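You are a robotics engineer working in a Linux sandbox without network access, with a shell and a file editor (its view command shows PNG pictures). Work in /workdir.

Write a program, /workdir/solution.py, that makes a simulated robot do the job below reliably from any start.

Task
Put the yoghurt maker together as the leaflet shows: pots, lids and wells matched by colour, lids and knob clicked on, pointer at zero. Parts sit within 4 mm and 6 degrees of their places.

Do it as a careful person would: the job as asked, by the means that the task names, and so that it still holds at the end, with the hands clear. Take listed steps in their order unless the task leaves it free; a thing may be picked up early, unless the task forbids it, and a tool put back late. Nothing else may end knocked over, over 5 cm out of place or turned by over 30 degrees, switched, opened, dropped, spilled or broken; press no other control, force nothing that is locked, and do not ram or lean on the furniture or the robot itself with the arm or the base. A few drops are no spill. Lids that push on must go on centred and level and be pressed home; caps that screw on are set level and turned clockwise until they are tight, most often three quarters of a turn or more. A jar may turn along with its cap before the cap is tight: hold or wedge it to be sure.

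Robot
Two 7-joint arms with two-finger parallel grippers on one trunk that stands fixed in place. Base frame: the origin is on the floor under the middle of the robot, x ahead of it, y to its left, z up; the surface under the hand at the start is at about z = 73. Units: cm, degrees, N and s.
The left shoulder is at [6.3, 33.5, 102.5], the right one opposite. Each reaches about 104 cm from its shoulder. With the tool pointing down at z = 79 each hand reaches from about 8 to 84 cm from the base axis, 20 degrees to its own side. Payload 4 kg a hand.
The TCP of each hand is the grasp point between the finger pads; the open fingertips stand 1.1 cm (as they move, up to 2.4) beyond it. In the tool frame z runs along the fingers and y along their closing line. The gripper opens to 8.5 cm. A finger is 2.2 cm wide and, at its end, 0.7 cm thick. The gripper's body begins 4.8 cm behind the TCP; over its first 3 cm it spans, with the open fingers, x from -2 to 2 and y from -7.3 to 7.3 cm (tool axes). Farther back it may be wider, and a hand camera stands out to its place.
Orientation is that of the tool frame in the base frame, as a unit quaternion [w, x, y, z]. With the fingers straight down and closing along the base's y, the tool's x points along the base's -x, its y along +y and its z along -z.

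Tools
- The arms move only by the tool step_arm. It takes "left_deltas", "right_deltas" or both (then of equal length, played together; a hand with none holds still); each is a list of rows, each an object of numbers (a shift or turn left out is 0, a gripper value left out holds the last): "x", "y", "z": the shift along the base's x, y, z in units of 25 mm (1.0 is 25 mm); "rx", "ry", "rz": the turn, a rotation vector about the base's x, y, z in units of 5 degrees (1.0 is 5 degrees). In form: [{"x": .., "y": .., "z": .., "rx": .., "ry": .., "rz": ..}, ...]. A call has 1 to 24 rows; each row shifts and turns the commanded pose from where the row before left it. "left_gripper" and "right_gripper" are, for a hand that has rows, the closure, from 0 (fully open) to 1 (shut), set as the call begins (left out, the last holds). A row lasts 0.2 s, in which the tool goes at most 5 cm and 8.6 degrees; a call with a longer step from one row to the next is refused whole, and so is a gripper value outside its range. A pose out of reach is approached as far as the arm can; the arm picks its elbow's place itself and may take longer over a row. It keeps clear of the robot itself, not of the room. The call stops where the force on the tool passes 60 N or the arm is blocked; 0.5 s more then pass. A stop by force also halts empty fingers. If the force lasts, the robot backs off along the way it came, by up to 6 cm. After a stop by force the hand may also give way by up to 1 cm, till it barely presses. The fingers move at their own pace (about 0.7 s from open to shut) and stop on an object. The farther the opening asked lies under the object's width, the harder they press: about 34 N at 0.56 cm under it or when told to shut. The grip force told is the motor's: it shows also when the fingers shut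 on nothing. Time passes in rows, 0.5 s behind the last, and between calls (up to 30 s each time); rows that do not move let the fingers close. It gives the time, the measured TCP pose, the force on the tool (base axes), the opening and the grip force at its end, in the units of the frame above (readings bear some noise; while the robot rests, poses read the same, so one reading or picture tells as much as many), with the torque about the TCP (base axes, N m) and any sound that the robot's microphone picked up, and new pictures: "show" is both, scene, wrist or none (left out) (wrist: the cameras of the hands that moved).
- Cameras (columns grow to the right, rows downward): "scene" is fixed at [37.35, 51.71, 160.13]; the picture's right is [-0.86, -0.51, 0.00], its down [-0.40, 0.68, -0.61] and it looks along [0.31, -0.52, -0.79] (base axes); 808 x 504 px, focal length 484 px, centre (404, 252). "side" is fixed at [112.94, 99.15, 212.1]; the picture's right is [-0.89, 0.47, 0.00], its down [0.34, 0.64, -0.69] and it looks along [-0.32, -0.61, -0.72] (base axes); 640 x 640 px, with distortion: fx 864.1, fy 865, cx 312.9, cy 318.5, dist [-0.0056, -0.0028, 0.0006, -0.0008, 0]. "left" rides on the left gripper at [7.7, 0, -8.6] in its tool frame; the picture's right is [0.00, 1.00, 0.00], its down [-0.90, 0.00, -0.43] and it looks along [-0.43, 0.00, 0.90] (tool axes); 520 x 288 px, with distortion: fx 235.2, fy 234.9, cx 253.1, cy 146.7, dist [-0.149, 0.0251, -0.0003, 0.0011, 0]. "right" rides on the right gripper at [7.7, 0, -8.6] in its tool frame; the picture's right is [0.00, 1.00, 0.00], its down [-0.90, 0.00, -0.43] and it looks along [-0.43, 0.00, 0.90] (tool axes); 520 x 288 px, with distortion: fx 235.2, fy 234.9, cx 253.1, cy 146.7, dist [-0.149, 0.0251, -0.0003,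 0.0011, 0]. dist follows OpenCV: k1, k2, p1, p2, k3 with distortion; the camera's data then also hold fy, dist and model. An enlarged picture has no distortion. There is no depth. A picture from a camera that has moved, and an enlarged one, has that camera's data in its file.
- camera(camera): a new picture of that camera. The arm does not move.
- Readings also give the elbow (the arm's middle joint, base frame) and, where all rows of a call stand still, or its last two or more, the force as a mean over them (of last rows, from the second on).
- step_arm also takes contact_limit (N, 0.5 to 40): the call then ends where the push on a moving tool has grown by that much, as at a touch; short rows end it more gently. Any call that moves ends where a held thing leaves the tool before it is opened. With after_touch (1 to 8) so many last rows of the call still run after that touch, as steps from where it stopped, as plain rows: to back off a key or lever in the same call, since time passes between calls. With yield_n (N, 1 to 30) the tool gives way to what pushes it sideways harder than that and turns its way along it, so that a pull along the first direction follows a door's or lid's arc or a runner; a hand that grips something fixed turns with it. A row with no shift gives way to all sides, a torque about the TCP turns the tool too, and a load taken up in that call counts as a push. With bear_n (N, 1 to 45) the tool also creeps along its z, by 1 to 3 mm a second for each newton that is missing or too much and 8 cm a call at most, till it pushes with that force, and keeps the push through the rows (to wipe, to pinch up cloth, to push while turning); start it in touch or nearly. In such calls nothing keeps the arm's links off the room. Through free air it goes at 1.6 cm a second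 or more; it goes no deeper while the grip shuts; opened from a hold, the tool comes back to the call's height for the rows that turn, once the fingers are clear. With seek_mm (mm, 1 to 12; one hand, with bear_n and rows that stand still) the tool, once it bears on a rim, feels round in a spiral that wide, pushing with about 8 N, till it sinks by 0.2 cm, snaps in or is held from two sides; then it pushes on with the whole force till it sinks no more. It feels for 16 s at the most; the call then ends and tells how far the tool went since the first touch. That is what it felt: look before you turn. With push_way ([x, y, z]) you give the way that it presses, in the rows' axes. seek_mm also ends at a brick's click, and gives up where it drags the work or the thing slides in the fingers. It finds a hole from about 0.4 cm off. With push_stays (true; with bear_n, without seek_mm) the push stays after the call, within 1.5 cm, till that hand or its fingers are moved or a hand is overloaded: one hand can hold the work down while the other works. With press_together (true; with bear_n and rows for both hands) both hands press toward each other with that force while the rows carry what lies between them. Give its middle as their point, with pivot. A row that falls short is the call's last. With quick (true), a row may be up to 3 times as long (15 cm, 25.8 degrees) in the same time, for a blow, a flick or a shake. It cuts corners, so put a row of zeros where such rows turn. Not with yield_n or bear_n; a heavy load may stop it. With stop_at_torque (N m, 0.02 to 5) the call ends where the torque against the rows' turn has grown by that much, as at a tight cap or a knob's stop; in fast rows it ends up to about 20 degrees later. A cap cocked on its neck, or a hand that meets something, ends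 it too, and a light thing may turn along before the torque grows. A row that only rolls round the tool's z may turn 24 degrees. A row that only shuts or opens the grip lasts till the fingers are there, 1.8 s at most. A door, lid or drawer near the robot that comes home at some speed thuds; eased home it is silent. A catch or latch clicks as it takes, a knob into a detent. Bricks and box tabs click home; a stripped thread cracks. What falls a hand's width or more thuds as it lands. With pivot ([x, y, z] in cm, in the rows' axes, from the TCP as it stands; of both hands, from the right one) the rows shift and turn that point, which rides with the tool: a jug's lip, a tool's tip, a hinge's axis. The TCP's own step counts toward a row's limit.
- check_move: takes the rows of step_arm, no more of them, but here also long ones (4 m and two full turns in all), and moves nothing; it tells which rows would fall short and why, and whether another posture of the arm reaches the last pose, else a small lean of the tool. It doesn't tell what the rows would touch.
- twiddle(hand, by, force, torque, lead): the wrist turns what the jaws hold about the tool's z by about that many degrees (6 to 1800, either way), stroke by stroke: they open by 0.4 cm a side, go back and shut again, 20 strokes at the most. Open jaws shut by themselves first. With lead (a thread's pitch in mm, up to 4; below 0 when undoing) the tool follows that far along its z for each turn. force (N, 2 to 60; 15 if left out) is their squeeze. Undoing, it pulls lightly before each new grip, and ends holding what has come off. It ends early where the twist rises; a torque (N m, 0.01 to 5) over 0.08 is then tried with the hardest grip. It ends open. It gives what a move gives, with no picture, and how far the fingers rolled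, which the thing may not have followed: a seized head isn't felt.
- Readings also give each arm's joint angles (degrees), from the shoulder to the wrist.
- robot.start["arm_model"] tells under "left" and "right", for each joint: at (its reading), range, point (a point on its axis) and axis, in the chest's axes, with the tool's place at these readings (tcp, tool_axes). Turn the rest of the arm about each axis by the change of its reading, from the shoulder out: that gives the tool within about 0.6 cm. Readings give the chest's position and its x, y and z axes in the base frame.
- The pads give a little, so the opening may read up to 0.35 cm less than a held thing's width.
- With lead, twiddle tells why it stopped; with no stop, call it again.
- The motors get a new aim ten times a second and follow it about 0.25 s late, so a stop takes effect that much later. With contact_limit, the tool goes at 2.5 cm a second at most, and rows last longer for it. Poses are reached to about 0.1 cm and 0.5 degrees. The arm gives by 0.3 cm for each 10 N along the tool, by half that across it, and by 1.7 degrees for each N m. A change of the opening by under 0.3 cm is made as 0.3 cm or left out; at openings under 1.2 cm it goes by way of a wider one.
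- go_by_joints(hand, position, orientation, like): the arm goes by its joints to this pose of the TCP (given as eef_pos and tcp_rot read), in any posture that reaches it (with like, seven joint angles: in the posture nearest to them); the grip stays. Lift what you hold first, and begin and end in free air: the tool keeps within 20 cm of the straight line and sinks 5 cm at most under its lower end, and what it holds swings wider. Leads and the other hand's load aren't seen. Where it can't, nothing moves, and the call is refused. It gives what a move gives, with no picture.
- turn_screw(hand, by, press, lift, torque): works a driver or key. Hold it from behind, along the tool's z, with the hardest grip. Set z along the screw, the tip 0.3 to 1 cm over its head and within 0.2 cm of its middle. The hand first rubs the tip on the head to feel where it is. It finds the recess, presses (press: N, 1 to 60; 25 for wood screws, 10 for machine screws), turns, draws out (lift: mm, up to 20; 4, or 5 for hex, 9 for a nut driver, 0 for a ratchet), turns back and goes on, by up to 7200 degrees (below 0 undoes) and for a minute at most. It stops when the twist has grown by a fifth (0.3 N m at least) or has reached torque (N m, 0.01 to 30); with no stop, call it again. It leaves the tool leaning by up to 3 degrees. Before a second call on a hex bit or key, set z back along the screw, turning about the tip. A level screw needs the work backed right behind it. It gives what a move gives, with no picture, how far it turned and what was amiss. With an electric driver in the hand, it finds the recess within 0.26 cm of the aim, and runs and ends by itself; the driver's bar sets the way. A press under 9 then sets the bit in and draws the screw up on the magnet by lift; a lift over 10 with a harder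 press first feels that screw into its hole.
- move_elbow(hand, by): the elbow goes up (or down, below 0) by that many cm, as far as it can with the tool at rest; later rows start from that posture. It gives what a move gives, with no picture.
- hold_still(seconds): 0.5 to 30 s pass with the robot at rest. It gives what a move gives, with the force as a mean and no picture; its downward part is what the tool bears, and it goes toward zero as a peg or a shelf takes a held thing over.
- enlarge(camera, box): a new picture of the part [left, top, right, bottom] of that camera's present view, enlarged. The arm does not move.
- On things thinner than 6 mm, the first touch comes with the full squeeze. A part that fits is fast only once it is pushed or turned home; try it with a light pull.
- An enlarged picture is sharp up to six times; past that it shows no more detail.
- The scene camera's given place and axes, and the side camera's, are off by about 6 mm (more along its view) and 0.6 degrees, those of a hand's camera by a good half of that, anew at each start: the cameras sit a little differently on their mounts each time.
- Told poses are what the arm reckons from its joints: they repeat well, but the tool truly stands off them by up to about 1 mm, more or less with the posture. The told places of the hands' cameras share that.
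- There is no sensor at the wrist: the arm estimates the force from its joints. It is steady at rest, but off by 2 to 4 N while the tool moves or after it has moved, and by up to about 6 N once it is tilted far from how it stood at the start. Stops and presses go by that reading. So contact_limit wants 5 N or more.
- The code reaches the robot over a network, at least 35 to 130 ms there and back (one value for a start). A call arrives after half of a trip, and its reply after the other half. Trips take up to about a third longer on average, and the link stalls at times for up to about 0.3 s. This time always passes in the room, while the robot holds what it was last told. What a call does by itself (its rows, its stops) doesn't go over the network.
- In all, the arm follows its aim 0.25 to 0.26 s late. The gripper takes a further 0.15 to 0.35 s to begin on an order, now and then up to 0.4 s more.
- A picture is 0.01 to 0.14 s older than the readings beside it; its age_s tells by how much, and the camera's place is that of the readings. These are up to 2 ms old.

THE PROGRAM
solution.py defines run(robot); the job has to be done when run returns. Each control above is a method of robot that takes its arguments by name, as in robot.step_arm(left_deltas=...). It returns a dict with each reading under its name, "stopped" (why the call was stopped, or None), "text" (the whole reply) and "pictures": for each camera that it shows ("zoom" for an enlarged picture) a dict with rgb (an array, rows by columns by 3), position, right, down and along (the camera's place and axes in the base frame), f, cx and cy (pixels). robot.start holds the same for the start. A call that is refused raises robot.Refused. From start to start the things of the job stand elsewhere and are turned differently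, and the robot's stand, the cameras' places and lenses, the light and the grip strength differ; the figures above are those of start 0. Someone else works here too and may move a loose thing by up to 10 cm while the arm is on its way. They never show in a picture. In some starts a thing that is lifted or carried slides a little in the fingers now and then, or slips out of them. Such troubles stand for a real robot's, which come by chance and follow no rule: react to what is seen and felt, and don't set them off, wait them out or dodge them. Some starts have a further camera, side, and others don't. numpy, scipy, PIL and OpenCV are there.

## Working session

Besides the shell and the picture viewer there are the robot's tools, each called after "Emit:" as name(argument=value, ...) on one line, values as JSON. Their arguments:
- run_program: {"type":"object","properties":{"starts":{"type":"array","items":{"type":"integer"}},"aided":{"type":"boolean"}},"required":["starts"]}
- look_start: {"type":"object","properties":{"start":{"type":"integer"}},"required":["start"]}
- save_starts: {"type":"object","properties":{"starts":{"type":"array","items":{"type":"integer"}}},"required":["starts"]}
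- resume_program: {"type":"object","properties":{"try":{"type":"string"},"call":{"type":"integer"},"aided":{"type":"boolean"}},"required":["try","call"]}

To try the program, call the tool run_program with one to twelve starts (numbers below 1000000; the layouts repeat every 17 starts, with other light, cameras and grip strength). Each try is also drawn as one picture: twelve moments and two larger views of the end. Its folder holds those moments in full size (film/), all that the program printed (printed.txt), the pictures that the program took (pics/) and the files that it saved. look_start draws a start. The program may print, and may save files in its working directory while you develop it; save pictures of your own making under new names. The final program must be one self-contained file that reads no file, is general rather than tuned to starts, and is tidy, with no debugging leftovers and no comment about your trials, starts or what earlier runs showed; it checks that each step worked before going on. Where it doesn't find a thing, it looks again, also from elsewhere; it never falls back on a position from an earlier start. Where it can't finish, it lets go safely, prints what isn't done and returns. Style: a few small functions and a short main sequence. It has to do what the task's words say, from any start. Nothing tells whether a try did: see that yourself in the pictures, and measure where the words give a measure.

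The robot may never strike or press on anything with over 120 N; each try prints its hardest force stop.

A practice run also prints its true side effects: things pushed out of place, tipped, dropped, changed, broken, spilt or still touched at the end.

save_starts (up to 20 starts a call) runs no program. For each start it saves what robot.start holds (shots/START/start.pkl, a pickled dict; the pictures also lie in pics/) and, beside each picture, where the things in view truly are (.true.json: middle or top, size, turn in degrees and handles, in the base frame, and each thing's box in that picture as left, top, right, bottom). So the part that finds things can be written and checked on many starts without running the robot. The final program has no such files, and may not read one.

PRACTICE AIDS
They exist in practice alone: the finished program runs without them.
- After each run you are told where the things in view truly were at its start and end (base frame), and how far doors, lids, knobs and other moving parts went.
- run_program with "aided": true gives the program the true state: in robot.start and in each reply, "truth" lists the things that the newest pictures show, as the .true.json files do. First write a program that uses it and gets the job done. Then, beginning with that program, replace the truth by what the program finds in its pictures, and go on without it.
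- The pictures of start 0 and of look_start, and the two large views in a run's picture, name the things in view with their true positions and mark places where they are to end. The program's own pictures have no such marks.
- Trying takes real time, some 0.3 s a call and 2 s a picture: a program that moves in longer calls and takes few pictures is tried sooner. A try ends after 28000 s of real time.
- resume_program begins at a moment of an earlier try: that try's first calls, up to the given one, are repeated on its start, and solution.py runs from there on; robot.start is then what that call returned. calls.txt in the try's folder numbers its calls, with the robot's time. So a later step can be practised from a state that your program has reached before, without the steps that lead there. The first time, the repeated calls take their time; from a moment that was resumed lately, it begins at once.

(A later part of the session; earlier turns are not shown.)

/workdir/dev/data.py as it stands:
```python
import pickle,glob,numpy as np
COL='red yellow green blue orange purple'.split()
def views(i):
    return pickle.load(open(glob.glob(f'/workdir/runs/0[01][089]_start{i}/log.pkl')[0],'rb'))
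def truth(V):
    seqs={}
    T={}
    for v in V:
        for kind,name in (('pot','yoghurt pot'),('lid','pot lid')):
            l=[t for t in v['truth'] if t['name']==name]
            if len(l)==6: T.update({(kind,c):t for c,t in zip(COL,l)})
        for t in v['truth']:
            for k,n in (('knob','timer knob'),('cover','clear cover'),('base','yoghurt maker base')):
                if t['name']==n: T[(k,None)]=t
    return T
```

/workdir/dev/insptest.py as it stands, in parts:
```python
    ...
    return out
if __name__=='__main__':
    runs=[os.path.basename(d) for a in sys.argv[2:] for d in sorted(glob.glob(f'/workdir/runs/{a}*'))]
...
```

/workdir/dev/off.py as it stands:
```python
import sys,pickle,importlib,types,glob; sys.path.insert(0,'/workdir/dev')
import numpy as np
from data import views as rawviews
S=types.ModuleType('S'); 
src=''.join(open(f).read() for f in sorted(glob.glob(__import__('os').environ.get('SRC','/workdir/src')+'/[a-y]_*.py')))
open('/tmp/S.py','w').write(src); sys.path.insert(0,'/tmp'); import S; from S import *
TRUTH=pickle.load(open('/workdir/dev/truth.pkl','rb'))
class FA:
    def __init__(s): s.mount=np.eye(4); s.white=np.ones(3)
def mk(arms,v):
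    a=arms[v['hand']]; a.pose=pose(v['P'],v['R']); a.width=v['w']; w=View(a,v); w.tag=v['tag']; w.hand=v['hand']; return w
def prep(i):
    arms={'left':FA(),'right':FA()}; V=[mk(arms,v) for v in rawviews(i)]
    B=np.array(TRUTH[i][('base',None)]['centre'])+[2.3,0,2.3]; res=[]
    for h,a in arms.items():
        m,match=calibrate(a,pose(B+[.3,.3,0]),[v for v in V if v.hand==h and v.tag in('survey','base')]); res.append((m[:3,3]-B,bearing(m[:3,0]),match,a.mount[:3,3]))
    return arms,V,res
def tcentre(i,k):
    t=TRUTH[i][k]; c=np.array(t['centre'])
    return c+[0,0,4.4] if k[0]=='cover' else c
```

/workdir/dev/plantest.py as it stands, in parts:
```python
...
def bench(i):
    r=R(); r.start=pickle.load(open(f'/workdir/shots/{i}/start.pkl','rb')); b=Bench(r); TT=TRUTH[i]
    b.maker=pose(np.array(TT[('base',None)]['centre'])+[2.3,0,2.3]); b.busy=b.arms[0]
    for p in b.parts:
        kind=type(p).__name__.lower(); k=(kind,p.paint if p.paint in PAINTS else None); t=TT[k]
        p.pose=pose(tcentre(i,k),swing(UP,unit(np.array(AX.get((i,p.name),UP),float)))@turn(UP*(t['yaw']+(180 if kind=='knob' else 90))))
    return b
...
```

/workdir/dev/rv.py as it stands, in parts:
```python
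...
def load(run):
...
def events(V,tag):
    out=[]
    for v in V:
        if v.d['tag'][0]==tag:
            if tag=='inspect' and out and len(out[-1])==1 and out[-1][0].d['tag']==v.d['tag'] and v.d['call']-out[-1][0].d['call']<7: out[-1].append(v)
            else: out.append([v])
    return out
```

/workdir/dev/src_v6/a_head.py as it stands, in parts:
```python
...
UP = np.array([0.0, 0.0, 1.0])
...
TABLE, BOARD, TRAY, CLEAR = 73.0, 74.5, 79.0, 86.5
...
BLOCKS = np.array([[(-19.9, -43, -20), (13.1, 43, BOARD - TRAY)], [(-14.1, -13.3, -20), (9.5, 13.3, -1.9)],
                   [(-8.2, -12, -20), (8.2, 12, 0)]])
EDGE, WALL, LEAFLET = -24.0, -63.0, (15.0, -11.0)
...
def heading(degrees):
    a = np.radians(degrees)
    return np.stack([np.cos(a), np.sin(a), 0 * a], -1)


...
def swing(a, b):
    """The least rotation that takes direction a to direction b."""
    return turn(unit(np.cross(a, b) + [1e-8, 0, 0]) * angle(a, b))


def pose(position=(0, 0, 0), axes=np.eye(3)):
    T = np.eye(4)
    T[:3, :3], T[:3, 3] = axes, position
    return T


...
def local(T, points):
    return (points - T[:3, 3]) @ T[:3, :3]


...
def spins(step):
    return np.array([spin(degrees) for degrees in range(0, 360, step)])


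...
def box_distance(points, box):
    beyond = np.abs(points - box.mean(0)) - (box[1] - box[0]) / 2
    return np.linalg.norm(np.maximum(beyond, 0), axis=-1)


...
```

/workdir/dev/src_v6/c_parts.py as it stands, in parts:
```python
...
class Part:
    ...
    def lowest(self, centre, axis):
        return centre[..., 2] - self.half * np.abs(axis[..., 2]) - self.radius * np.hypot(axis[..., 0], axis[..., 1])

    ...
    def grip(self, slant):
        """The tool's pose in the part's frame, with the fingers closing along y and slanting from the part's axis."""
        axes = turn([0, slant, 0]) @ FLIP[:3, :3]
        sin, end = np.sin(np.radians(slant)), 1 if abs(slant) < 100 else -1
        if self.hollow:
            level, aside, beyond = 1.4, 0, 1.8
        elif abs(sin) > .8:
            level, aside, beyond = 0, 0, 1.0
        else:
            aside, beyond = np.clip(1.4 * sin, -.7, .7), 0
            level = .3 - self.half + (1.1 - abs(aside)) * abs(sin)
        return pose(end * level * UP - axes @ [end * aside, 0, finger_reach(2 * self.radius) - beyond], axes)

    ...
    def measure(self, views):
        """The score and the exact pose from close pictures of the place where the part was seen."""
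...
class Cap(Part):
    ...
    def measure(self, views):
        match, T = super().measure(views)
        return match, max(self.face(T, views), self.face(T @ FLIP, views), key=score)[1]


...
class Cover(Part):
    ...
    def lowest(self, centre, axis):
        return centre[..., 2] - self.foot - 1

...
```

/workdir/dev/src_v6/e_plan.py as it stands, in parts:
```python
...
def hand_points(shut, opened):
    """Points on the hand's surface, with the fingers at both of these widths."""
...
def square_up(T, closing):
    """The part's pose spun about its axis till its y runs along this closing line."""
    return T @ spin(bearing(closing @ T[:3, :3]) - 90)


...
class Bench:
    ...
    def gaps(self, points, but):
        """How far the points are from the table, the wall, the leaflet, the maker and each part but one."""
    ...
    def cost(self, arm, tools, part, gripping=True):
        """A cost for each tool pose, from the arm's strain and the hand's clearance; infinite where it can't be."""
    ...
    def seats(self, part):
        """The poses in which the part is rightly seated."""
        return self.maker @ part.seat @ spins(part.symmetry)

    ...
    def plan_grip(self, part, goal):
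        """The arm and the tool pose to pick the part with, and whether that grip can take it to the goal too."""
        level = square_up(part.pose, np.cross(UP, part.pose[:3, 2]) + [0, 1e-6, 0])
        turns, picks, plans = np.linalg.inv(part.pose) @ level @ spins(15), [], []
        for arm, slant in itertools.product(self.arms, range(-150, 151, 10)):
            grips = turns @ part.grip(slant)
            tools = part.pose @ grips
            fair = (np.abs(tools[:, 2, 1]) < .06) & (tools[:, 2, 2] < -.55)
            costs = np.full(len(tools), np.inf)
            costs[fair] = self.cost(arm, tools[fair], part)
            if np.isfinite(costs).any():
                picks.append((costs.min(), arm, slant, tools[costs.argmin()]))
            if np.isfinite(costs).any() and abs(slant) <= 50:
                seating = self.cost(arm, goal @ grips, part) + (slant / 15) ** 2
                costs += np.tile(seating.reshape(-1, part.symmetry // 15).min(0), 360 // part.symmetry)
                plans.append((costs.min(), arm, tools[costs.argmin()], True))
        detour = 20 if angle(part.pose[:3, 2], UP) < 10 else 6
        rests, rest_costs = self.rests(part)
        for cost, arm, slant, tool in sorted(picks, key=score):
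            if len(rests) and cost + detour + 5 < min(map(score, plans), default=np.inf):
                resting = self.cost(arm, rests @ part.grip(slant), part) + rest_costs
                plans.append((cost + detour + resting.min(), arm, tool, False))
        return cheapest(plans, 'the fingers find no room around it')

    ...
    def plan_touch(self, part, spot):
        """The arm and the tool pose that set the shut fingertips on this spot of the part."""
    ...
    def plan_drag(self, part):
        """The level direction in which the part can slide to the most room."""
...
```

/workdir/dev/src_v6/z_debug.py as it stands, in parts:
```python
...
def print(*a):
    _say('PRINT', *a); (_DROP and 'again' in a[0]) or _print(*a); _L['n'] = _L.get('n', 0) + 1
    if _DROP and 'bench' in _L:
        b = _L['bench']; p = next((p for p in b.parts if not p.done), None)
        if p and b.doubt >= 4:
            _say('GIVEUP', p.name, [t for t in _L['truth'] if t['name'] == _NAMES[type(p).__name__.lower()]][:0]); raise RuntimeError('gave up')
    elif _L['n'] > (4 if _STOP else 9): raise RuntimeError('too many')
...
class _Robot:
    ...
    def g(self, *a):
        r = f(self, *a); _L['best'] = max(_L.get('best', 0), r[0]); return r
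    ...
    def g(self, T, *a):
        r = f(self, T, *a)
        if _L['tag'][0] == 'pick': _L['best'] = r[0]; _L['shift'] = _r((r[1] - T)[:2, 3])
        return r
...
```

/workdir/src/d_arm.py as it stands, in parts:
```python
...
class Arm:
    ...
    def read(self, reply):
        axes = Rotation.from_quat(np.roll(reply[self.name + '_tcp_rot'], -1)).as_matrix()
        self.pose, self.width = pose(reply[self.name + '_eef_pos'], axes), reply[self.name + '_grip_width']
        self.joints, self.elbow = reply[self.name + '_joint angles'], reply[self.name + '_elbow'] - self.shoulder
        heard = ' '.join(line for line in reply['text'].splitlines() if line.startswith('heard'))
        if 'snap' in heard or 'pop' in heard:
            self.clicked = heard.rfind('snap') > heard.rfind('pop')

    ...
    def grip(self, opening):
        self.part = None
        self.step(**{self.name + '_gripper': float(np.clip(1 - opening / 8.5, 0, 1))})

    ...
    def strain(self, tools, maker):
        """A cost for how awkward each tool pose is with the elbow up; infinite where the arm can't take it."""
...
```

View /workdir/runs/039_start251/film.png

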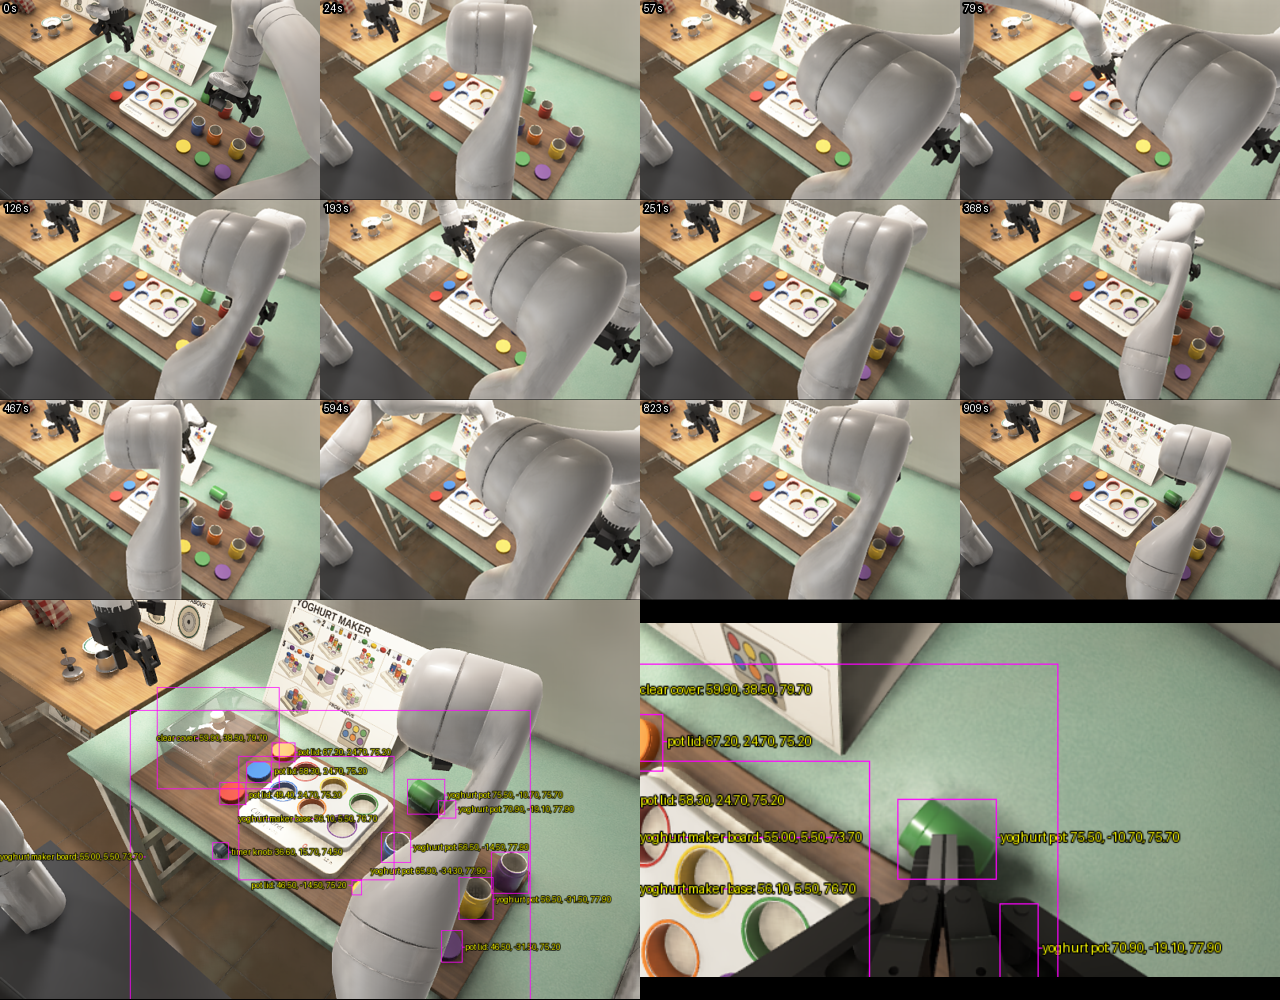

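```bash
cd /workdir/dev; cat rv.py | head -50; sed -n 1,30p plantest.py; ls
```

```text
from off import *
import cv2
def load(run):
    L=pickle.load(open(f'/workdir/runs/{run}/views.pkl','rb'))
    arms={'left':FA(),'right':FA()}; V=[]
    for v in L:
        v['rgb']=cv2.imdecode(v['rgb'],1); w=mk(arms,v); w.d=v; V.append(w)
    for h,a in arms.items():
        last=[v for v in L if v['hand']==h]
        if last: a.mount,a.white=last[-1]['mount'],last[-1]['white']
    return arms,V
PARTS={p.name:p for p in leaflet_order()}
NAMES={'Pot':'yoghurt pot','Lid':'pot lid','Knob':'timer knob','Cover':'clear cover'}
def truth_near(v,part,c):
    ts=[t for t in v.d['truth'] if t['name']==NAMES[type(part).__name__]]
    return min(ts,key=lambda t:np.linalg.norm(c-t['centre'])) if ts else None
def events(V,tag):
    out=[]
    for v in V:
        if v.d['tag'][0]==tag:
            if tag=='inspect' and out and len(out[-1])==1 and out[-1][0].d['tag']==v.d['tag'] and v.d['call']-out[-1][0].d['call']<7: out[-1].append(v)
            else: out.append([v])
    return out
import sys,time; sys.path.insert(0,'/workdir/dev')
from off import *
from multiprocessing import Pool
class R: pass
AX={(0,'yellow pot'):(0,-1,0),(11,'yellow pot'):(0,-1,0),(8,'green pot'):(1,-.14,0),(8,'purple pot'):(1,0,0),(15,'red pot'):(1,0,0),(5,'green pot'):(.26,0,.97),(13,'green pot'):(.34,0,.94),(16,'red pot'):(.33,0,.95),(10,'purple lid'):(0,-.45,.89),(4,'knob'):(-.67,0,.74)}
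for j in (7,8,13,14): AX[(j,'knob')]=(-1,0,0)
def bench(i):
    r=R(); r.start=pickle.load(open(f'/workdir/shots/{i}/start.pkl','rb')); b=Bench(r); TT=TRUTH[i]
    b.maker=pose(np.array(TT[('base',None)]['centre'])+[2.3,0,2.3]); b.busy=b.arms[0]
    for p in b.parts:
        kind=type(p).__name__.lower(); k=(kind,p.paint if p.paint in PAINTS else None); t=TT[k]
        p.pose=pose(tcentre(i,k),swing(UP,unit(np.array(AX.get((i,p.name),UP),float)))@turn(UP*(t['yaw']+(180 if kind=='knob' else 90))))
    return b
def go(i):
    b=bench(i); s=f'{i}:'
    t0=time.process_time()
    for p in b.parts:
        for n in range(4):
            b.busy=b.plan_looks(p)[0]
            try: arm,tool,direct=b.plan_grip(p,b.seats(p)[0])
            except Setback as e: s+=f' {p.name} FAIL;'; break
            b.busy=arm
            c1=b.cost(arm,tool[None],p)[0]; arm.part=p; arm.held=np.linalg.inv(tool)@p.pose
            if direct: t2=b.plan_place(arm,b.seats(p))
            else:
                rests,costs=b.rests(p); t2=b.plan_place(arm,rests@np.linalg.inv(square_up(arm.held,np.eye(3)[1]))@arm.held,costs)
            T=t2@arm.held; c2=b.cost(arm,t2[None],p)[0]; arm.part=None
            a1,a2=angle(tool[:3,2],-UP),angle(t2[:3,2],-UP)
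            if a1>21 or a2>21 or c1+c2>14 or not direct: s+=f' {p.name} {arm.name[0]} {a1:.0f}/{a2:.0f} c{c1:.0f}/{c2:.0f}'+('' if direct else f' ASIDE{T[:3,3].round(0).tolist()} ax{T[:3,2].round(1).tolist()}')+';'
            p.pose=T
base.py
build.sh
collect.py
covseat.py
covset.py
covtest.py
covtest2.py
covtest3.py
covtest4.py
cross.py
data.py
exp_lib.py
fk.py
geo.py
insptest.py
lastv.py
lg.py
lg2.sh
lidface.py
lidset.py
mock.py
mont.py
mv.py
off.py
per.py
pix.pkl
pix.py
plantest.py
plantest2.py
plantest3.py
rv.py
scores.py
src_v1
src_v2
src_v3
src_v4
src_v5
src_v6
survtest.py
survtest2.py
t1.py
t2.py
truth.pkl
viz.py
```

```bash
cd /workdir/dev; cat > why.py <<'E'
# why does plan_grip fail for the inspections of a run?
from rv import *
import plantest
run,name=sys.argv[1:3]; arms,V=load(run); np.set_printoptions(precision=2,suppress=True,linewidth=200)
for ev in events(V,'inspect'):
    if ev[0].d['tag'][1]!=name or len(ev)<2: continue
    b=plantest.bench(int(run.split('start')[1])%17); b.maker=ev[0].d['maker']
    for p in b.parts: p.pose=ev[0].d['poses'][p.name]
    part=next(p for p in b.parts if p.name==name); part.pose=part.measure(ev)[1]
    print(ev[0].d['call'],'at',local(b.maker,part.pose[:3,3]),'axis',part.pose[:3,2])
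    level = square_up(part.pose, np.cross(UP, part.pose[:3, 2]) + [0, 1e-6, 0]); turns=np.linalg.inv(part.pose) @ level @ spins(15)
    rests,rc=b.rests(part); n=len(rests)//3
    for arm in b.arms:
      for slant in range(-150,151,10):
        tools=part.pose@turns@part.grip(slant); fair=(np.abs(tools[:, 2, 1]) < .06) & (tools[:, 2, 2] < -.55)
        if not fair.any(): continue
        tools=tools[fair]; st=arm.strain(tools,b.maker)
        if not np.isfinite(st).any(): continue
        tools=tools[np.isfinite(st)]
        pts=hand_points(2*part.radius,part.opening); pts=pts@tools[:,:3,:3].transpose(0,2,1)+tools[:,None,:3,3]; g=b.gaps(pts,part).min(2)
        k=g.min(0).argmax(); r=b.cost(arm,rests@part.grip(slant),part)+rc
        if len(sys.argv)>3: print('  ',arm.name,slant,'strain',st[np.isfinite(st)][k].round(1),'gap',g[:,k].min().round(2),'by',g[:,k].argmin(),'rest',r[:n].min().round(1),r[n:].min().round(1))
    try: print('   plan',b.plan_grip(part,b.seats(part)[0])[2])
    except Setback as e: print('   ',e)
E
OMP_NUM_THREADS=1 python why.py 039_start251 'green pot' v | head -90
```

```text
89 at [ 16.25 -14.11  -2.04] axis [ 0.32 -0.03  0.95]
   right -50 strain 3.7 gap 0.4 by 2 rest 9.8 38.0
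   right -40 strain 1.3 gap 0.39 by 2 rest 7.2 41.7
   right -30 strain 3.9 gap 0.39 by 2 rest 4.5 inf
   right 30 strain 8.5 gap 0.39 by 2 rest 4.1 inf
   right 40 strain 5.1 gap 0.39 by 2 rest 5.2 41.1
   right 50 strain 5.8 gap 0.4 by 2 rest 9.4 38.7
   left -60 strain 7.5 gap 0.41 by 2 rest 13.5 35.8
   left -50 strain 3.5 gap 0.4 by 2 rest 11.2 36.8
   left 50 strain 6.3 gap 0.4 by 2 rest 8.2 39.9
   left 60 strain 8.4 gap 0.0 by 5 rest 11.1 38.4
   plan True
142 at [17.16 -8.08 -3.47] axis [ 0.13  0.99 -0.02]
   right -140 strain 7.3 gap 0.0 by 3 rest inf 65.7
   right -130 strain 5.6 gap 0.0 by 3 rest inf 60.0
   right -120 strain 5.8 gap 0.0 by 3 rest inf 57.6
   right 120 strain 6.2 gap 0.0 by 3 rest inf 53.8
   right 130 strain 5.1 gap 0.0 by 3 rest inf 56.1
   right 140 strain 6.0 gap 0.0 by 3 rest inf 59.7
    the fingers find no room around it
184 at [17.19 -8.01 -3.31] axis [ 0.13  0.99 -0.01]
   right -140 strain 7.5 gap 0.0 by 3 rest inf 65.2
   right -130 strain 5.7 gap 0.0 by 3 rest inf 60.0
   right -120 strain 5.9 gap 0.0 by 3 rest inf 57.6
   right 120 strain 6.2 gap 0.0 by 3 rest inf 53.8
   right 130 strain 5.2 gap 0.0 by 3 rest inf 56.1
   right 140 strain 6.2 gap 0.0 by 3 rest inf 59.7
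    the fingers find no room around it
233 at [ 15.73 -16.07  -3.39] axis [ 0.12  0.99 -0.04]
   right -140 strain 6.7 gap 0.0 by 3 rest inf 64.7
   right -130 strain 4.9 gap 0.0 by 3 rest inf 60.0
   right -120 strain 4.2 gap 0.0 by 3 rest inf 57.6
   right -110 strain 4.5 gap 0.0 by 3 rest inf 54.4
   right 110 strain 5.1 gap 0.0 by 3 rest inf 52.2
   right 120 strain 4.0 gap 0.0 by 3 rest inf 53.8
   right 130 strain 3.9 gap 0.0 by 3 rest inf 56.1
   right 140 strain 5.0 gap 0.0 by 3 rest inf 59.7
    the fingers find no room around it
285 at [ 18.25 -16.43  -3.29] axis [ 0.11  0.99 -0.02]
   right -140 strain 7.7 gap 0.0 by 7 rest inf 65.6
   right -130 strain 6.4 gap 0.0 by 7 rest inf 60.0
   right -120 strain 6.2 gap 0.0 by 7 rest inf 57.6
   right 120 strain 6.2 gap 0.0 by 7 rest inf 53.8
   right 130 strain 5.7 gap 0.0 by 7 rest inf 56.1
   right 140 strain 6.3 gap 0.0 by 7 rest inf 59.7
    the fingers find no room around it
340 at [ 20.94 -16.77  -3.32] axis [ 0.11  0.99 -0.01]
   right -140 strain 9.7 gap 0.0 by 7 rest inf 65.5
   right 140 strain 8.7 gap 0.0 by 7 rest inf 59.7
    the fingers find no room around it
387 at [ 16.13 -16.31  -3.35] axis [ 0.12  0.99 -0.02]
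   right -140 strain 7.0 gap 0.0 by 3 rest inf 65.2
   right -130 strain 5.1 gap 0.0 by 3 rest inf 60.0
   right -120 strain 4.3 gap 0.0 by 3 rest inf 57.6
   right -110 strain 4.6 gap 0.0 by 3 rest inf 54.4
   right 110 strain 5.2 gap 0.0 by 3 rest inf 52.2
   right 120 strain 4.1 gap 0.0 by 3 rest inf 53.7
   right 130 strain 4.1 gap 0.0 by 3 rest inf 56.1
   right 140 strain 5.3 gap 0.0 by 3 rest inf 59.7
    the fingers find no room around it
444 at [ 17.34 -16.34  -3.29] axis [ 0.11  0.99 -0.02]
   right -140 strain 7.3 gap 0.0 by 3 rest inf 65.6
   right -130 strain 5.8 gap 0.0 by 3 rest inf 60.1
   right -120 strain 5.4 gap 0.0 by 7 rest inf 57.7
   right -110 strain 6.1 gap 0.02 by 3 rest inf 54.0
   right 110 strain 6.6 gap 0.02 by 3 rest inf 52.2
   right 120 strain 5.2 gap 0.0 by 7 rest inf 53.8
   right 130 strain 4.9 gap 0.0 by 3 rest inf 56.1
   right 140 strain 5.8 gap 0.0 by 3 rest inf 59.7
    the fingers find no room around it
500 at [ 18.33 -16.45  -3.29] axis [ 0.11  0.99 -0.02]
   right -140 strain 7.7 gap 0.0 by 7 rest inf 65.4
   right -130 strain 6.5 gap 0.0 by 7 rest inf 60.0
   right -120 strain 6.3 gap 0.0 by 7 rest inf 57.6
   right 120 strain 6.2 gap 0.0 by 7 rest inf 53.8
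   right 130 strain 5.7 gap 0.0 by 7 rest inf 56.1
   right 140 strain 6.3 gap 0.0 by 7 rest inf 59.7
    the fingers find no room around it
552 at [ 19.52 -16.53  -3.32] axis [ 0.12  0.99 -0.02]
   right -140 strain 8.2 gap 0.0 by 7 rest inf 66.5
   right -130 strain 7.2 gap 0.0 by 7 rest inf 60.0
   right 130 strain 6.6 gap 0.0 by 7 rest inf 56.1
   right 140 strain 7.0 gap 0.0 by 7 rest inf 59.7
    the fingers find no room around it
```

```bash
cd /workdir/dev; cat off.py | head -20; cat > lietest.py <<'E'
# share of fallen parts for which a grip is found
import sys; from plantest import *
def case(seed):
    rng=np.random.default_rng(seed); b=bench(seed%17); kind={'pot':Pot,'lid':Lid,'knob':Knob}[sys.argv[1]]
    k=rng.choice([i for i,p in enumerate(b.parts) if isinstance(p,kind)]); part=b.parts[k]
    for p in b.parts[:k]: p.pose=b.seats(p)[0]; p.done=True
    for _ in range(200):
        u=rng.uniform()**2*(rng.uniform()<.6); c=(1-u)*part.pose[:3,3]+u*b.seats(part)[0][:3,3]+rng.normal(0,4,3)
        ax=heading(rng.uniform(0,360)) if kind is Pot or (kind is Knob and rng.uniform()<.5) else UP*(1 if rng.uniform()<.8 else -1)
        R=swing(UP,ax); ring=np.vstack([heading(np.arange(0,360,20.))*part.radius+z*part.half*UP for z in (-1,0,1)])@R.T
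        def put(c):
            on=box_distance(local(b.maker,c*[1,1,0]+74*UP),BLOCKS[0])==0
            return c*[1,1,0]+UP*((BOARD if on else TABLE)-part.lowest(0*UP,ax)+.02)
        free=lambda c:b.gaps(c+ring,part).min()>0
        c=put(c)
        if not free(c): continue
        if ax[2]==0:
            way=np.cross(UP,ax)*rng.choice([-1,1])
            for _ in range(int(rng.exponential(6)/.3)):
                n=put(c+.3*way)
                if n[2]>c[2]+.1 or (not free(n) and n[2]>c[2]-.1): break
                if not free(n):
                    n=put(c+(part.radius+.3)*way)
                    if not free(n): break
                c=n
        if local(b.maker,c)[0]>EDGE: break
    part.pose=pose(c,R)
    def ok():
        try: b.plan_grip(part,b.seats(part)[0]); return True
        except Setback: return False
    if ok(): return seed,0,local(b.maker,c).round(1),ax.round(1),c.round()
    res=2
    for p in b.parts[k+1:]:
        T=p.pose
        if np.linalg.norm(T[:3,3]-c)<20:
            p.pose=None
            if ok(): res=1; break
            p.pose=T
    return seed,res,local(b.maker,c).round(1),ax.round(1),c.round()
if __name__=='__main__':
    R=Pool(2).map(case,range(int(sys.argv[2])),4); print('ok / after removing one / none',np.bincount([r[1] for r in R]))
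    if len(sys.argv)>3:
        for r in R:
            if r[1]==2: print(*r)
E
export OMP_NUM_THREADS=1; time python lietest.py pot 300 v; time python lietest.py lid 200;  time python lietest.py knob 200
```

```text
import sys,pickle,importlib,types,glob; sys.path.insert(0,'/workdir/dev')
import numpy as np
from data import views as rawviews
S=types.ModuleType('S'); 
src=''.join(open(f).read() for f in sorted(glob.glob(__import__('os').environ.get('SRC','/workdir/src')+'/[a-y]_*.py')))
open('/tmp/S.py','w').write(src); sys.path.insert(0,'/tmp'); import S; from S import *
TRUTH=pickle.load(open('/workdir/dev/truth.pkl','rb'))
class FA:
    def __init__(s): s.mount=np.eye(4); s.white=np.ones(3)
def mk(arms,v):
    a=arms[v['hand']]; a.pose=pose(v['P'],v['R']); a.width=v['w']; w=View(a,v); w.tag=v['tag']; w.hand=v['hand']; return w
def prep(i):
    arms={'left':FA(),'right':FA()}; V=[mk(arms,v) for v in rawviews(i)]
    B=np.array(TRUTH[i][('base',None)]['centre'])+[2.3,0,2.3]; res=[]
    for h,a in arms.items():
        m,match=calibrate(a,pose(B+[.3,.3,0]),[v for v in V if v.hand==h and v.tag in('survey','base')]); res.append((m[:3,3]-B,bearing(m[:3,0]),match,a.mount[:3,3]))
    return arms,V,res
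def tcentre(i,k):
    t=TRUTH[i][k]; c=np.array(t['centre'])
    return c+[0,0,4.4] if k[0]=='cover' else c
ok / after removing one / none [234  26  40]
7 2 [ -6.8 -16.2  -1.9] [1. 0. 0.] [ 52. -11.  77.]
12 2 [ 18.8 -31.5  -3.4] [-0.1  1.   0. ] [ 82. -36.  76.]
36 2 [  6.6 -16.7  -1.9] [-1.  -0.2  0. ] [ 60. -26.  77.]
42 2 [ 42.9 -30.9  -3.4] [ 0.1 -1.   0. ] [101. -25.  76.]
46 2 [  3.6 -17.2  -1.9] [0.9 0.4 0. ] [ 67. -22.  77.]
47 2 [ 29.  -10.8  -3.4] [ 0. -1.  0.] [87. -5. 76.]
60 2 [-10.5 -59.6  -3.4] [ 1.  -0.2  0. ] [ 43. -69.  76.]
63 2 [ 16.5 -17.   -3.4] [0.4 0.9 0. ] [ 80. -21.  76.]
71 2 [ -2.5 -16.5  -1.9] [-1.  -0.1  0. ] [ 51. -11.  77.]
77 2 [ 11.5 -13.8  -1.9] [0.7 0.7 0. ] [ 65. -23.  77.]
78 2 [  7.7 -17.8  -1.9] [-0.9  0.4  0. ] [76. -7. 77.]
79 2 [  7.7 -16.   -1.9] [1.  0.3 0. ] [ 61. -16.  77.]
81 2 [18.3 -9.1 -3.4] [-1.   0.2  0. ] [77. -4. 76.]
93 2 [ 23.6 -22.2  -3.4] [ 0.1 -1.   0. ] [ 82. -17.  76.]
102 2 [ 16.  -18.4  -3.4] [ 0.2 -1.   0. ] [ 84. -28.  76.]
106 2 [ 16.9 -41.9  -3.4] [-0.5  0.9  0. ] [ 80. -36.  76.]
127 2 [ 14.1 -59.6  -3.4] [ 1.  -0.2  0. ] [ 73. -54.  76.]
131 2 [ 22.  -27.5  -3.4] [-0.2 -1.   0. ] [ 85. -32.  76.]
137 2 [ 32.8 -10.9  -3.4] [ 0.2 -1.   0. ] [91. -5. 76.]
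151 2 [  4.2 -58.1  -3.4] [1. 0. 0.] [ 58. -48.  76.]
157 2 [  6.1 -22.5  -1.9] [-0.4 -0.9  0. ] [ 69. -17.  77.]
158 2 [ 27.7 -37.1  -3.4] [ 0.3 -1.   0. ] [ 91. -27.  76.]
178 2 [ 23.4 -39.5  -3.4] [ 0.3 -0.9  0. ] [ 82. -34.  76.]
197 2 [ -6.7 -17.   -1.9] [ 1.  -0.1  0. ] [62. -6. 77.]
199 2 [ 12.3 -17.   -1.9] [-0.  1.  0.] [ 76. -21.  77.]
207 2 [ 17.2 -13.7  -3.4] [-0.8 -0.6  0. ] [71. -8. 76.]
211 2 [ 11.7 -15.2  -1.9] [-1.  -0.2  0. ] [ 70. -10.  77.]
212 2 [20.7 -9.7 -3.4] [ 1. -0.  0.] [79. -4. 76.]
222 2 [  8.2 -16.   -1.9] [-0.9 -0.3  0. ] [ 67. -11.  77.]
227 2 [  5.6 -17.   -1.9] [-0.9 -0.3  0. ] [ 59. -11.  77.]
230 2 [ 10.4 -58.6  -3.4] [ 1.  -0.1  0. ] [ 64. -68.  76.]
238 2 [ 16.5 -43.   -3.4] [-0.6 -0.8  0. ] [ 85. -52.  76.]
251 2 [20.7 -9.7 -3.4] [ 1.  -0.2  0. ] [79. -4. 76.]
255 2 [  8.3 -49.6  -3.4] [-0.1 -1.   0. ] [ 77. -59.  76.]
269 2 [ 16.8 -28.   -3.4] [0.1 1.  0. ] [ 80. -22.  76.]
272 2 [ 27.5 -17.3  -3.4] [-0.6  0.8  0. ] [ 96. -27.  76.]
277 2 [ 17.6 -19.   -3.4] [0.6 0.8 0. ] [81. -9. 76.]
293 2 [  9.6 -15.8  -1.9] [0.7 0.8 0. ] [ 73. -10.  77.]
294 2 [ 19.2 -13.   -3.4] [ 0.1 -1.   0. ] [83. -3. 76.]
298 2 [ 16.9 -32.4  -3.4] [-0.6  0.8  0. ] [ 70. -42.  76.]
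ok / after removing one / none [198   1   1]
ok / after removing one / none [160   7  33]
real	1m55.222s
user	3m43.700s
sys	0m2.443s

real	0m47.416s
user	1m31.397s
sys	0m0.986s

real	1m15.322s
user	2m24.474s
sys	0m2.399s
```

```bash
cd /workdir; rm -rf /tmp/srcA; mkdir /tmp/srcA; cp src/*.py /tmp/srcA; python - <<'E'
p='/tmp/srcA/e_plan.py'; s=open(p).read()
old="""            fair = (np.abs(tools[:, 2, 1]) < .06) & (tools[:, 2, 2] < -.55)
            costs = np.full(len(tools), np.inf)
            costs[fair] = self.cost(arm, tools[fair], part)
"""
new="""            cant = np.abs(tools[:, 2, 1])
            fair = (cant < .06 + .5 * lying) & (tools[:, 2, 2] < -.55)
            costs = np.full(len(tools), np.inf)
            costs[fair] = self.cost(arm, tools[fair], part) + 30 * cant[fair]
"""
assert old in s; s=s.replace(old,new)
s=s.replace("""        for arm, slant in itertools.product(self.arms, range(-150, 151, 10)):
""","""        lying = abs(part.pose[2, 2]) < .2
        for arm, slant in itertools.product(self.arms, range(-150, 151, 10)):
""")
open(p,'w').write(s)
p='/tmp/srcA/c_parts.py'; s=open(p).read()
old="level, aside, beyond = 1.4, 0, 1.8\n"
assert old in s; s=s.replace(old,"level, aside, beyond = 1.4, 0, 1.8 if abs(slant) <= 50 else .8\n"); open(p,'w').write(s)
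E
cd dev; export OMP_NUM_THREADS=1 SRC=/tmp/srcA; time python lietest.py pot 300 v; python lietest.py knob 200 v
```

```text
ok / after removing one / none [273  15  12]
42 2 [ 42.9 -30.9  -3.4] [ 0.1 -1.   0. ] [101. -25.  76.]
47 2 [ 29.  -10.8  -3.4] [ 0. -1.  0.] [87. -5. 76.]
60 2 [-10.5 -59.6  -3.4] [ 1.  -0.2  0. ] [ 43. -69.  76.]
102 2 [ 16.  -18.4  -3.4] [ 0.2 -1.   0. ] [ 84. -28.  76.]
106 2 [ 16.9 -41.9  -3.4] [-0.5  0.9  0. ] [ 80. -36.  76.]
127 2 [ 14.1 -59.6  -3.4] [ 1.  -0.2  0. ] [ 73. -54.  76.]
137 2 [ 32.8 -10.9  -3.4] [ 0.2 -1.   0. ] [91. -5. 76.]
212 2 [20.7 -9.7 -3.4] [ 1. -0.  0.] [79. -4. 76.]
238 2 [ 16.5 -43.   -3.4] [-0.6 -0.8  0. ] [ 85. -52.  76.]
251 2 [20.7 -9.7 -3.4] [ 1.  -0.2  0. ] [79. -4. 76.]
269 2 [ 16.8 -28.   -3.4] [0.1 1.  0. ] [ 80. -22.  76.]
272 2 [ 27.5 -17.3  -3.4] [-0.6  0.8  0. ] [ 96. -27.  76.]
ok / after removing one / none [160   7  33]
6 2 [-16.4  -2.5  -3. ] [0.3 1.  0. ] [37.  3. 76.]
12 2 [-16.    7.2  -3. ] [-0.5 -0.9  0. ] [47.  3. 76.]
18 2 [-13.3  15.1  -3. ] [-0.9 -0.3  0. ] [45. 21. 76.]
46 2 [-16.   -3.8  -3. ] [-0.6 -0.8  0. ] [47. -8. 76.]
49 2 [-22.2   8.7  -4.5] [ 0.2 -1.   0. ] [31. 19. 75.]
52 2 [-12.4  15.6  -3. ] [0.9 0.5 0. ] [46. 21. 76.]
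54 2 [-16.    1.9  -3. ] [ 0.5 -0.9  0. ] [37.  7. 76.]
58 2 [-21.7   3.2  -4.5] [-0.3  0.9  0. ] [37.  9. 75.]
60 2 [-17.2  10.   -3. ] [-0.3  1.   0. ] [36.  1. 76.]
67 2 [-17.7  10.9  -3. ] [-0.4  0.9  0. ] [36. 16. 76.]
70 2 [-21.8   6.7  -4.5] [1.  0.3 0. ] [32. -3. 75.]
77 2 [-21.6  10.9  -4.5] [-0.8  0.6  0. ] [32.  1. 75.]
80 2 [-16.8  -7.3  -3. ] [-0.6 -0.8  0. ] [ 47. -12.  76.]
87 2 [-15.4   7.5  -3. ] [-1.  -0.2  0. ] [38. -2. 76.]
90 2 [-17.5   6.5  -3. ] [-0.3 -1.   0. ] [46. 17. 76.]
95 2 [-21.9  12.   -4.5] [ 0.4 -0.9  0. ] [47. 22. 75.]
109 2 [-21.7   0.6  -4.5] [0.6 0.8 0. ] [37.  6. 75.]
126 2 [-21.9  16.1  -4.5] [ 0.4 -0.9  0. ] [37. 22. 75.]
133 2 [-15.9 -11.4  -3. ] [ 0.4 -0.9  0. ] [48. -6. 76.]
135 2 [-15.7   6.6  -3. ] [ 0.8 -0.5  0. ] [38. 12. 76.]
140 2 [-21.7   7.3  -4.5] [ 0.6 -0.8  0. ] [42. 13. 75.]
144 2 [-15.5   5.2  -3. ] [ 0.9 -0.4  0. ] [43. 11. 76.]
148 2 [-16.    8.1  -3. ] [ 0.6 -0.8  0. ] [47.  4. 76.]
152 2 [-21.6  15.8  -5.1] [-0. -0. -1.] [32. 21. 74.]
160 2 [-21.6   2.9  -4.5] [-0.6  0.8  0. ] [37.  8. 75.]
161 2 [-17.1  13.2  -3. ] [ 0.3 -1.   0. ] [41. 19. 76.]
164 2 [-21.6  11.2  -4.5] [ 0.6 -0.8  0. ] [32. 12. 75.]
165 2 [-15.8  -2.9  -3. ] [0.8 0.7 0. ] [48. -7. 76.]
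174 2 [-17.2   2.6  -3. ] [-0.1  1.   0. ] [46.  8. 76.]
176 2 [-21.6  25.8  -4.5] [0.7 0.7 0. ] [32. 31. 75.]
178 2 [-15.7   1.5  -3.6] [-0. -0. -1.] [43.  7. 75.]
182 2 [-16.1  -2.6  -3.6] [-0. -0. -1.] [47. -7. 75.]
185 2 [-14.6  14.7  -3. ] [1.  0.2 0. ] [39. 25. 76.]
real	2m4.732s
user	4m2.620s
sys	0m2.795s
```

```bash
cd /workdir/dev; python - <<'E'
s=open('lietest.py').read()
a=s.index('    res=2\n'); b=s.index("if __name__")
s=s[:a]+'''    res=5
    for n in range(1,5):
        b.doubt=n+1
        try: way=b.plan_drag(part); b.plan_touch(part,part.pose[:3,3]+part.radius*UP)
        except Setback: continue
        if ax[2]==0: way=way-ax*(way@ax)*.8
        c2=part.pose[:3,3]
        for _ in range(10):
            n2=put(c2+.3*way)
            if n2[2]>c2[2]+.1 or (not free(n2) and box_distance(local(b.maker,n2+ring),BLOCKS[0]).min()>0): break
            c2=n2
        part.pose=pose(c2,R)
        if local(b.maker,c2)[0]<EDGE: break
        if ok(): res=n; break
    return seed,res,local(b.maker,c).round(1),ax.round(1),c.round()
'''+s[b:].replace("ok / after removing one / none","ok after n drags").replace("r[1]==2","r[1]==5")
open('lietest2.py','w').write(s)
E
export OMP_NUM_THREADS=1 SRC=/tmp/srcA; python lietest2.py pot 300 v; python lietest2.py knob 200 v
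```

```text
ok after n drags [273  16   2   1   1   7]
42 5 [ 42.9 -30.9  -3.4] [ 0.1 -1.   0. ] [101. -25.  76.]
47 5 [ 29.  -10.8  -3.4] [ 0. -1.  0.] [87. -5. 76.]
137 5 [ 32.8 -10.9  -3.4] [ 0.2 -1.   0. ] [91. -5. 76.]
157 5 [  6.1 -22.5  -1.9] [-0.4 -0.9  0. ] [ 69. -17.  77.]
201 5 [  3.4 -28.9  -1.9] [0.1 1.  0. ] [ 67. -23.  77.]
238 5 [ 16.5 -43.   -3.4] [-0.6 -0.8  0. ] [ 85. -52.  76.]
272 5 [ 27.5 -17.3  -3.4] [-0.6  0.8  0. ] [ 96. -27.  76.]
ok after n drags [160  22   5   1   1  11]
23 5 [-16.   27.5  -3. ] [-1.   0.3  0. ] [37. 33. 76.]
35 5 [-7.3 24.5 -3. ] [-1.   0.3  0. ] [51. 30. 76.]
49 5 [-22.2   8.7  -4.5] [ 0.2 -1.   0. ] [31. 19. 75.]
58 5 [-21.7   3.2  -4.5] [-0.3  0.9  0. ] [37.  9. 75.]
70 5 [-21.8   6.7  -4.5] [1.  0.3 0. ] [32. -3. 75.]
95 5 [-21.9  12.   -4.5] [ 0.4 -0.9  0. ] [47. 22. 75.]
104 5 [-13.2  23.5  -3. ] [-1.   0.2  0. ] [40. 14. 76.]
109 5 [-21.7   0.6  -4.5] [0.6 0.8 0. ] [37.  6. 75.]
126 5 [-21.9  16.1  -4.5] [ 0.4 -0.9  0. ] [37. 22. 75.]
152 5 [-21.6  15.8  -5.1] [-0. -0. -1.] [32. 21. 74.]
176 5 [-21.6  25.8  -4.5] [0.7 0.7 0. ] [32. 31. 75.]
```

```bash
cd /workdir; python - <<'E'
p='src/e_plan.py'; s=open(p).read()
old="""            fair = (np.abs(tools[:, 2, 1]) < .06) & (tools[:, 2, 2] < -.55)
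            costs = np.full(len(tools), np.inf)
            costs[fair] = self.cost(arm, tools[fair], part)
"""
new="""            cant, costs = np.abs(tools[:, 2, 1]), np.full(len(tools), np.inf)  # cant: the closing line's slope
            fair = (cant < (.55 if abs(part.pose[2, 2]) < .2 else .06)) & (tools[:, 2, 2] < -.55)
            costs[fair] = self.cost(arm, tools[fair], part) + 30 * cant[fair]
"""
assert old in s; open(p,'w').write(s.replace(old,new))
p='src/c_parts.py'; s=open(p).read()
old="level, aside, beyond = 1.4, 0, 1.8\n"
assert old in s; open(p,'w').write(s.replace(old,"level, aside, beyond = 1.4, 0, 1.8 if abs(slant) <= 50 else .8\n"))
E
export OMP_NUM_THREADS=1; python dev/plantest.py 2>&1 | grep -E 'ASIDE|FAIL' | sort -n; dev/build.sh stop 'green pot'; sed -n '104,108p' runs/039_start251/calls.txt | cut -c1-150
```

```text
0: yellow pot r 0/0 c4/2 ASIDE[52.0, -62.0, 76.0] ax[0.9, 0.5, 0.0]; yellow pot r 30/60 c2/10 ASIDE[58.0, -62.0, 76.0] ax[-0.0, -0.0, 1.0]; 7s
4: knob r 12/30 c3/5 ASIDE[51.0, -20.0, 75.0] ax[0.0, -0.0, 1.0]; 8s
7: knob l 0/0 c5/3 ASIDE[46.0, -14.0, 76.0] ax[-0.9, -0.5, 0.0]; knob l 40/50 c9/8 ASIDE[46.0, -14.0, 75.0] ax[0.0, 0.0, 1.0]; 12s
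8: green pot r 10/10 c4/13 ASIDE[44.0, -48.0, 76.0] ax[0.9, 0.5, 0.0]; green pot r 50/40 c6/5; purple pot r 10/10 c2/3 ASIDE[46.0, -18.0, 77.0] ax[-0.5, 0.9, 0.0]; purple pot r 50/40 c6/5 ASIDE[80.0, -16.0, 76.0] ax[-0.0, -0.0, 1.0]; knob r 40/50 c14/8 ASIDE[46.0, -20.0, 75.0] ax[0.0, 0.0, 1.0]; 12s
11: yellow pot r 0/0 c2/1 ASIDE[43.0, -36.0, 77.0] ax[0.9, -0.5, 0.0]; yellow pot r 50/40 c7/6; 10s
13: green pot r 10/30 c7/4; knob r 40/50 c15/8 ASIDE[46.0, -20.0, 75.0] ax[0.0, -0.0, 1.0]; 10s
14: knob l 0/0 c6/3 ASIDE[49.0, 34.0, 76.0] ax[-0.0, -1.0, 0.0]; knob l 40/50 c6/12 ASIDE[49.0, 28.0, 75.0] ax[0.0, -0.0, 1.0]; 9s
15: red pot r 10/10 c1/2 ASIDE[61.0, -18.0, 77.0] ax[0.0, 1.0, 0.0]; red pot r 30/60 c6/7 ASIDE[43.0, -42.0, 76.0] ax[-0.0, -0.0, 1.0]; 9s
1248 solution.py
104 138.3 s step_arm
105 140.0 s step_arm
106 141.8 s step_arm
107 143.2 s step_arm
108 144.7 s step_arm
```

```bash
cd /workdir; python - <<'E'
p='src/c_parts.py'; s=open(p).read()
open(p,'w').write(s.replace("level, aside, beyond = 1.4, 0, 1.8 if abs(slant) <= 50 else .8\n","level, aside, beyond = 1.4, 0, 1.8\n"))
p='src/e_plan.py'; s=open(p).read()
old="""        for arm, slant in itertools.product(self.arms, range(-150, 151, 10)):
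            grips = turns @ part.grip(slant)
"""
new="""        for arm, slant, short in itertools.product(self.arms, range(-150, 151, 10), (0, 1) if part.hollow else (0,)):
            grips = turns @ part.grip(slant) @ pose(-short * UP)
"""
assert old in s; s=s.replace(old,new).replace("+ 30 * cant[fair]\n","+ 30 * cant[fair] + 12 * short\n"); open(p,'w').write(s)
E
export OMP_NUM_THREADS=1; python dev/plantest.py 2>&1 | grep -E 'ASIDE|FAIL' | sort -n; dev/build.sh stop 'green pot'; cd dev; python lietest.py pot 300
```

```text
0: yellow pot r 0/0 c5/2 ASIDE[52.0, -62.0, 76.0] ax[0.9, 0.5, 0.0]; yellow pot r 40/50 c6/7 ASIDE[70.0, -58.0, 76.0] ax[0.0, 0.0, 1.0]; 9s
4: knob r 12/30 c3/5 ASIDE[51.0, -20.0, 75.0] ax[0.0, -0.0, 1.0]; 9s
7: knob l 0/0 c5/3 ASIDE[46.0, -14.0, 76.0] ax[-0.9, -0.5, 0.0]; knob l 40/50 c9/8 ASIDE[46.0, -14.0, 75.0] ax[0.0, 0.0, 1.0]; 13s
8: green pot r 10/10 c5/16 ASIDE[44.0, -48.0, 76.0] ax[0.9, 0.5, 0.0]; green pot r 50/40 c6/5; purple pot r 10/10 c3/4 ASIDE[46.0, -18.0, 77.0] ax[-0.5, 0.9, 0.0]; purple pot r 50/40 c6/5 ASIDE[80.0, -16.0, 76.0] ax[-0.0, -0.0, 1.0]; knob r 40/50 c14/8 ASIDE[46.0, -20.0, 75.0] ax[0.0, 0.0, 1.0]; 13s
11: yellow pot r 0/0 c2/4 ASIDE[41.0, -52.0, 76.0] ax[0.9, 0.5, 0.0]; yellow pot r 50/40 c6/6; 11s
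13: green pot r 10/30 c7/4; knob r 40/50 c15/8 ASIDE[46.0, -20.0, 75.0] ax[0.0, -0.0, 1.0]; 11s
14: knob l 0/0 c6/3 ASIDE[49.0, 34.0, 76.0] ax[-0.0, -1.0, 0.0]; knob l 40/50 c6/12 ASIDE[49.0, 28.0, 75.0] ax[0.0, -0.0, 1.0]; 11s
15: red pot r 10/10 c2/3 ASIDE[61.0, -18.0, 77.0] ax[0.0, 1.0, 0.0]; red pot r 40/50 c10/4 ASIDE[55.0, -38.0, 76.0] ax[-0.0, -0.0, 1.0]; 12s
1248 solution.py
ok / after removing one / none [274  15  11]
```

Emit:
resume_program(try="039_start251", call=105)

```text
start 251: the program ran to its end; ended at 581 s after 280 calls; force stops 0; side effects: none; picture: runs/040_start251/film.png
truly, at the start (base frame, cm): yoghurt pot middle [70.9, -19.1, 77.9], turned 122.0 degrees; yoghurt pot middle [56.5, -31.5, 77.9], turned -90.0 degrees; yoghurt pot middle [74.7, -8.5, 77.0], turned 73.0 degrees; yoghurt pot middle [56.5, -14.5, 77.9], turned -90.0 degrees; yoghurt pot middle [56.7, -21.8, 77.9], turned -18.0 degrees; yoghurt pot middle [65.9, -34.3, 77.9], turned 117.0 degrees; clear cover middle [59.9, 38.5, 79.7], turned -178.0 degrees; pot lid middle [49.4, 24.7, 75.2], turned -90.0 degrees; pot lid middle [46.5, -14.5, 75.2], turned -90.0 degrees; pot lid middle [46.5, -23.0, 75.2], turned -90.0 degrees; pot lid middle [58.3, 24.7, 75.2], turned -90.0 degrees; pot lid middle [67.2, 24.7, 75.2], turned -90.0 degrees; pot lid middle [46.5, -31.5, 75.2], turned -90.0 degrees; timer knob middle [36.6, 15.7, 74.5], turned -91.0 degrees; yoghurt maker base middle [56.1, 5.5, 76.7], turned -90.0 degrees; yoghurt maker board middle [55.0, 5.5, 73.7], turned -90.0 degrees
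truly, at the end (base frame, cm): yoghurt pot middle [70.9, -19.1, 77.9], turned 122.0 degrees; yoghurt pot middle [56.5, -31.5, 77.9], turned -90.0 degrees; yoghurt pot middle [62.4, -2.5, 80.5], turned -69.0 degrees; yoghurt pot middle [56.5, -14.5, 77.9], turned -90.0 degrees; yoghurt pot middle [56.7, -21.8, 77.9], turned -18.0 degrees; yoghurt pot middle [65.9, -34.3, 77.9], turned 117.0 degrees; clear cover middle [59.9, 38.5, 79.7], turned -178.0 degrees; pot lid middle [49.4, 24.7, 75.2], turned -90.0 degrees; pot lid middle [46.5, -14.5, 75.2], turned -90.0 degrees; pot lid middle [46.5, -23.0, 75.2], turned -90.0 degrees; pot lid middle [58.3, 24.7, 75.2], turned -90.0 degrees; pot lid middle [67.2, 24.7, 75.2], turned -90.0 degrees; pot lid middle [46.5, -31.5, 75.2], turned -90.0 degrees; timer knob middle [36.6, 15.7, 74.5], turned -91.0 degrees; yoghurt maker base middle [56.1, 5.5, 76.7], turned -90.0 degrees; yoghurt maker board middle [55.0, 5.5, 73.7], turned -90.0 degrees
green pot: it has moved; looking again
green pot: the fingers find no room around it; looking again
rror('stop')
                                         ^^^^^^^^^^^^^^^^^^^^^^^^^^
RuntimeError: stop
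```

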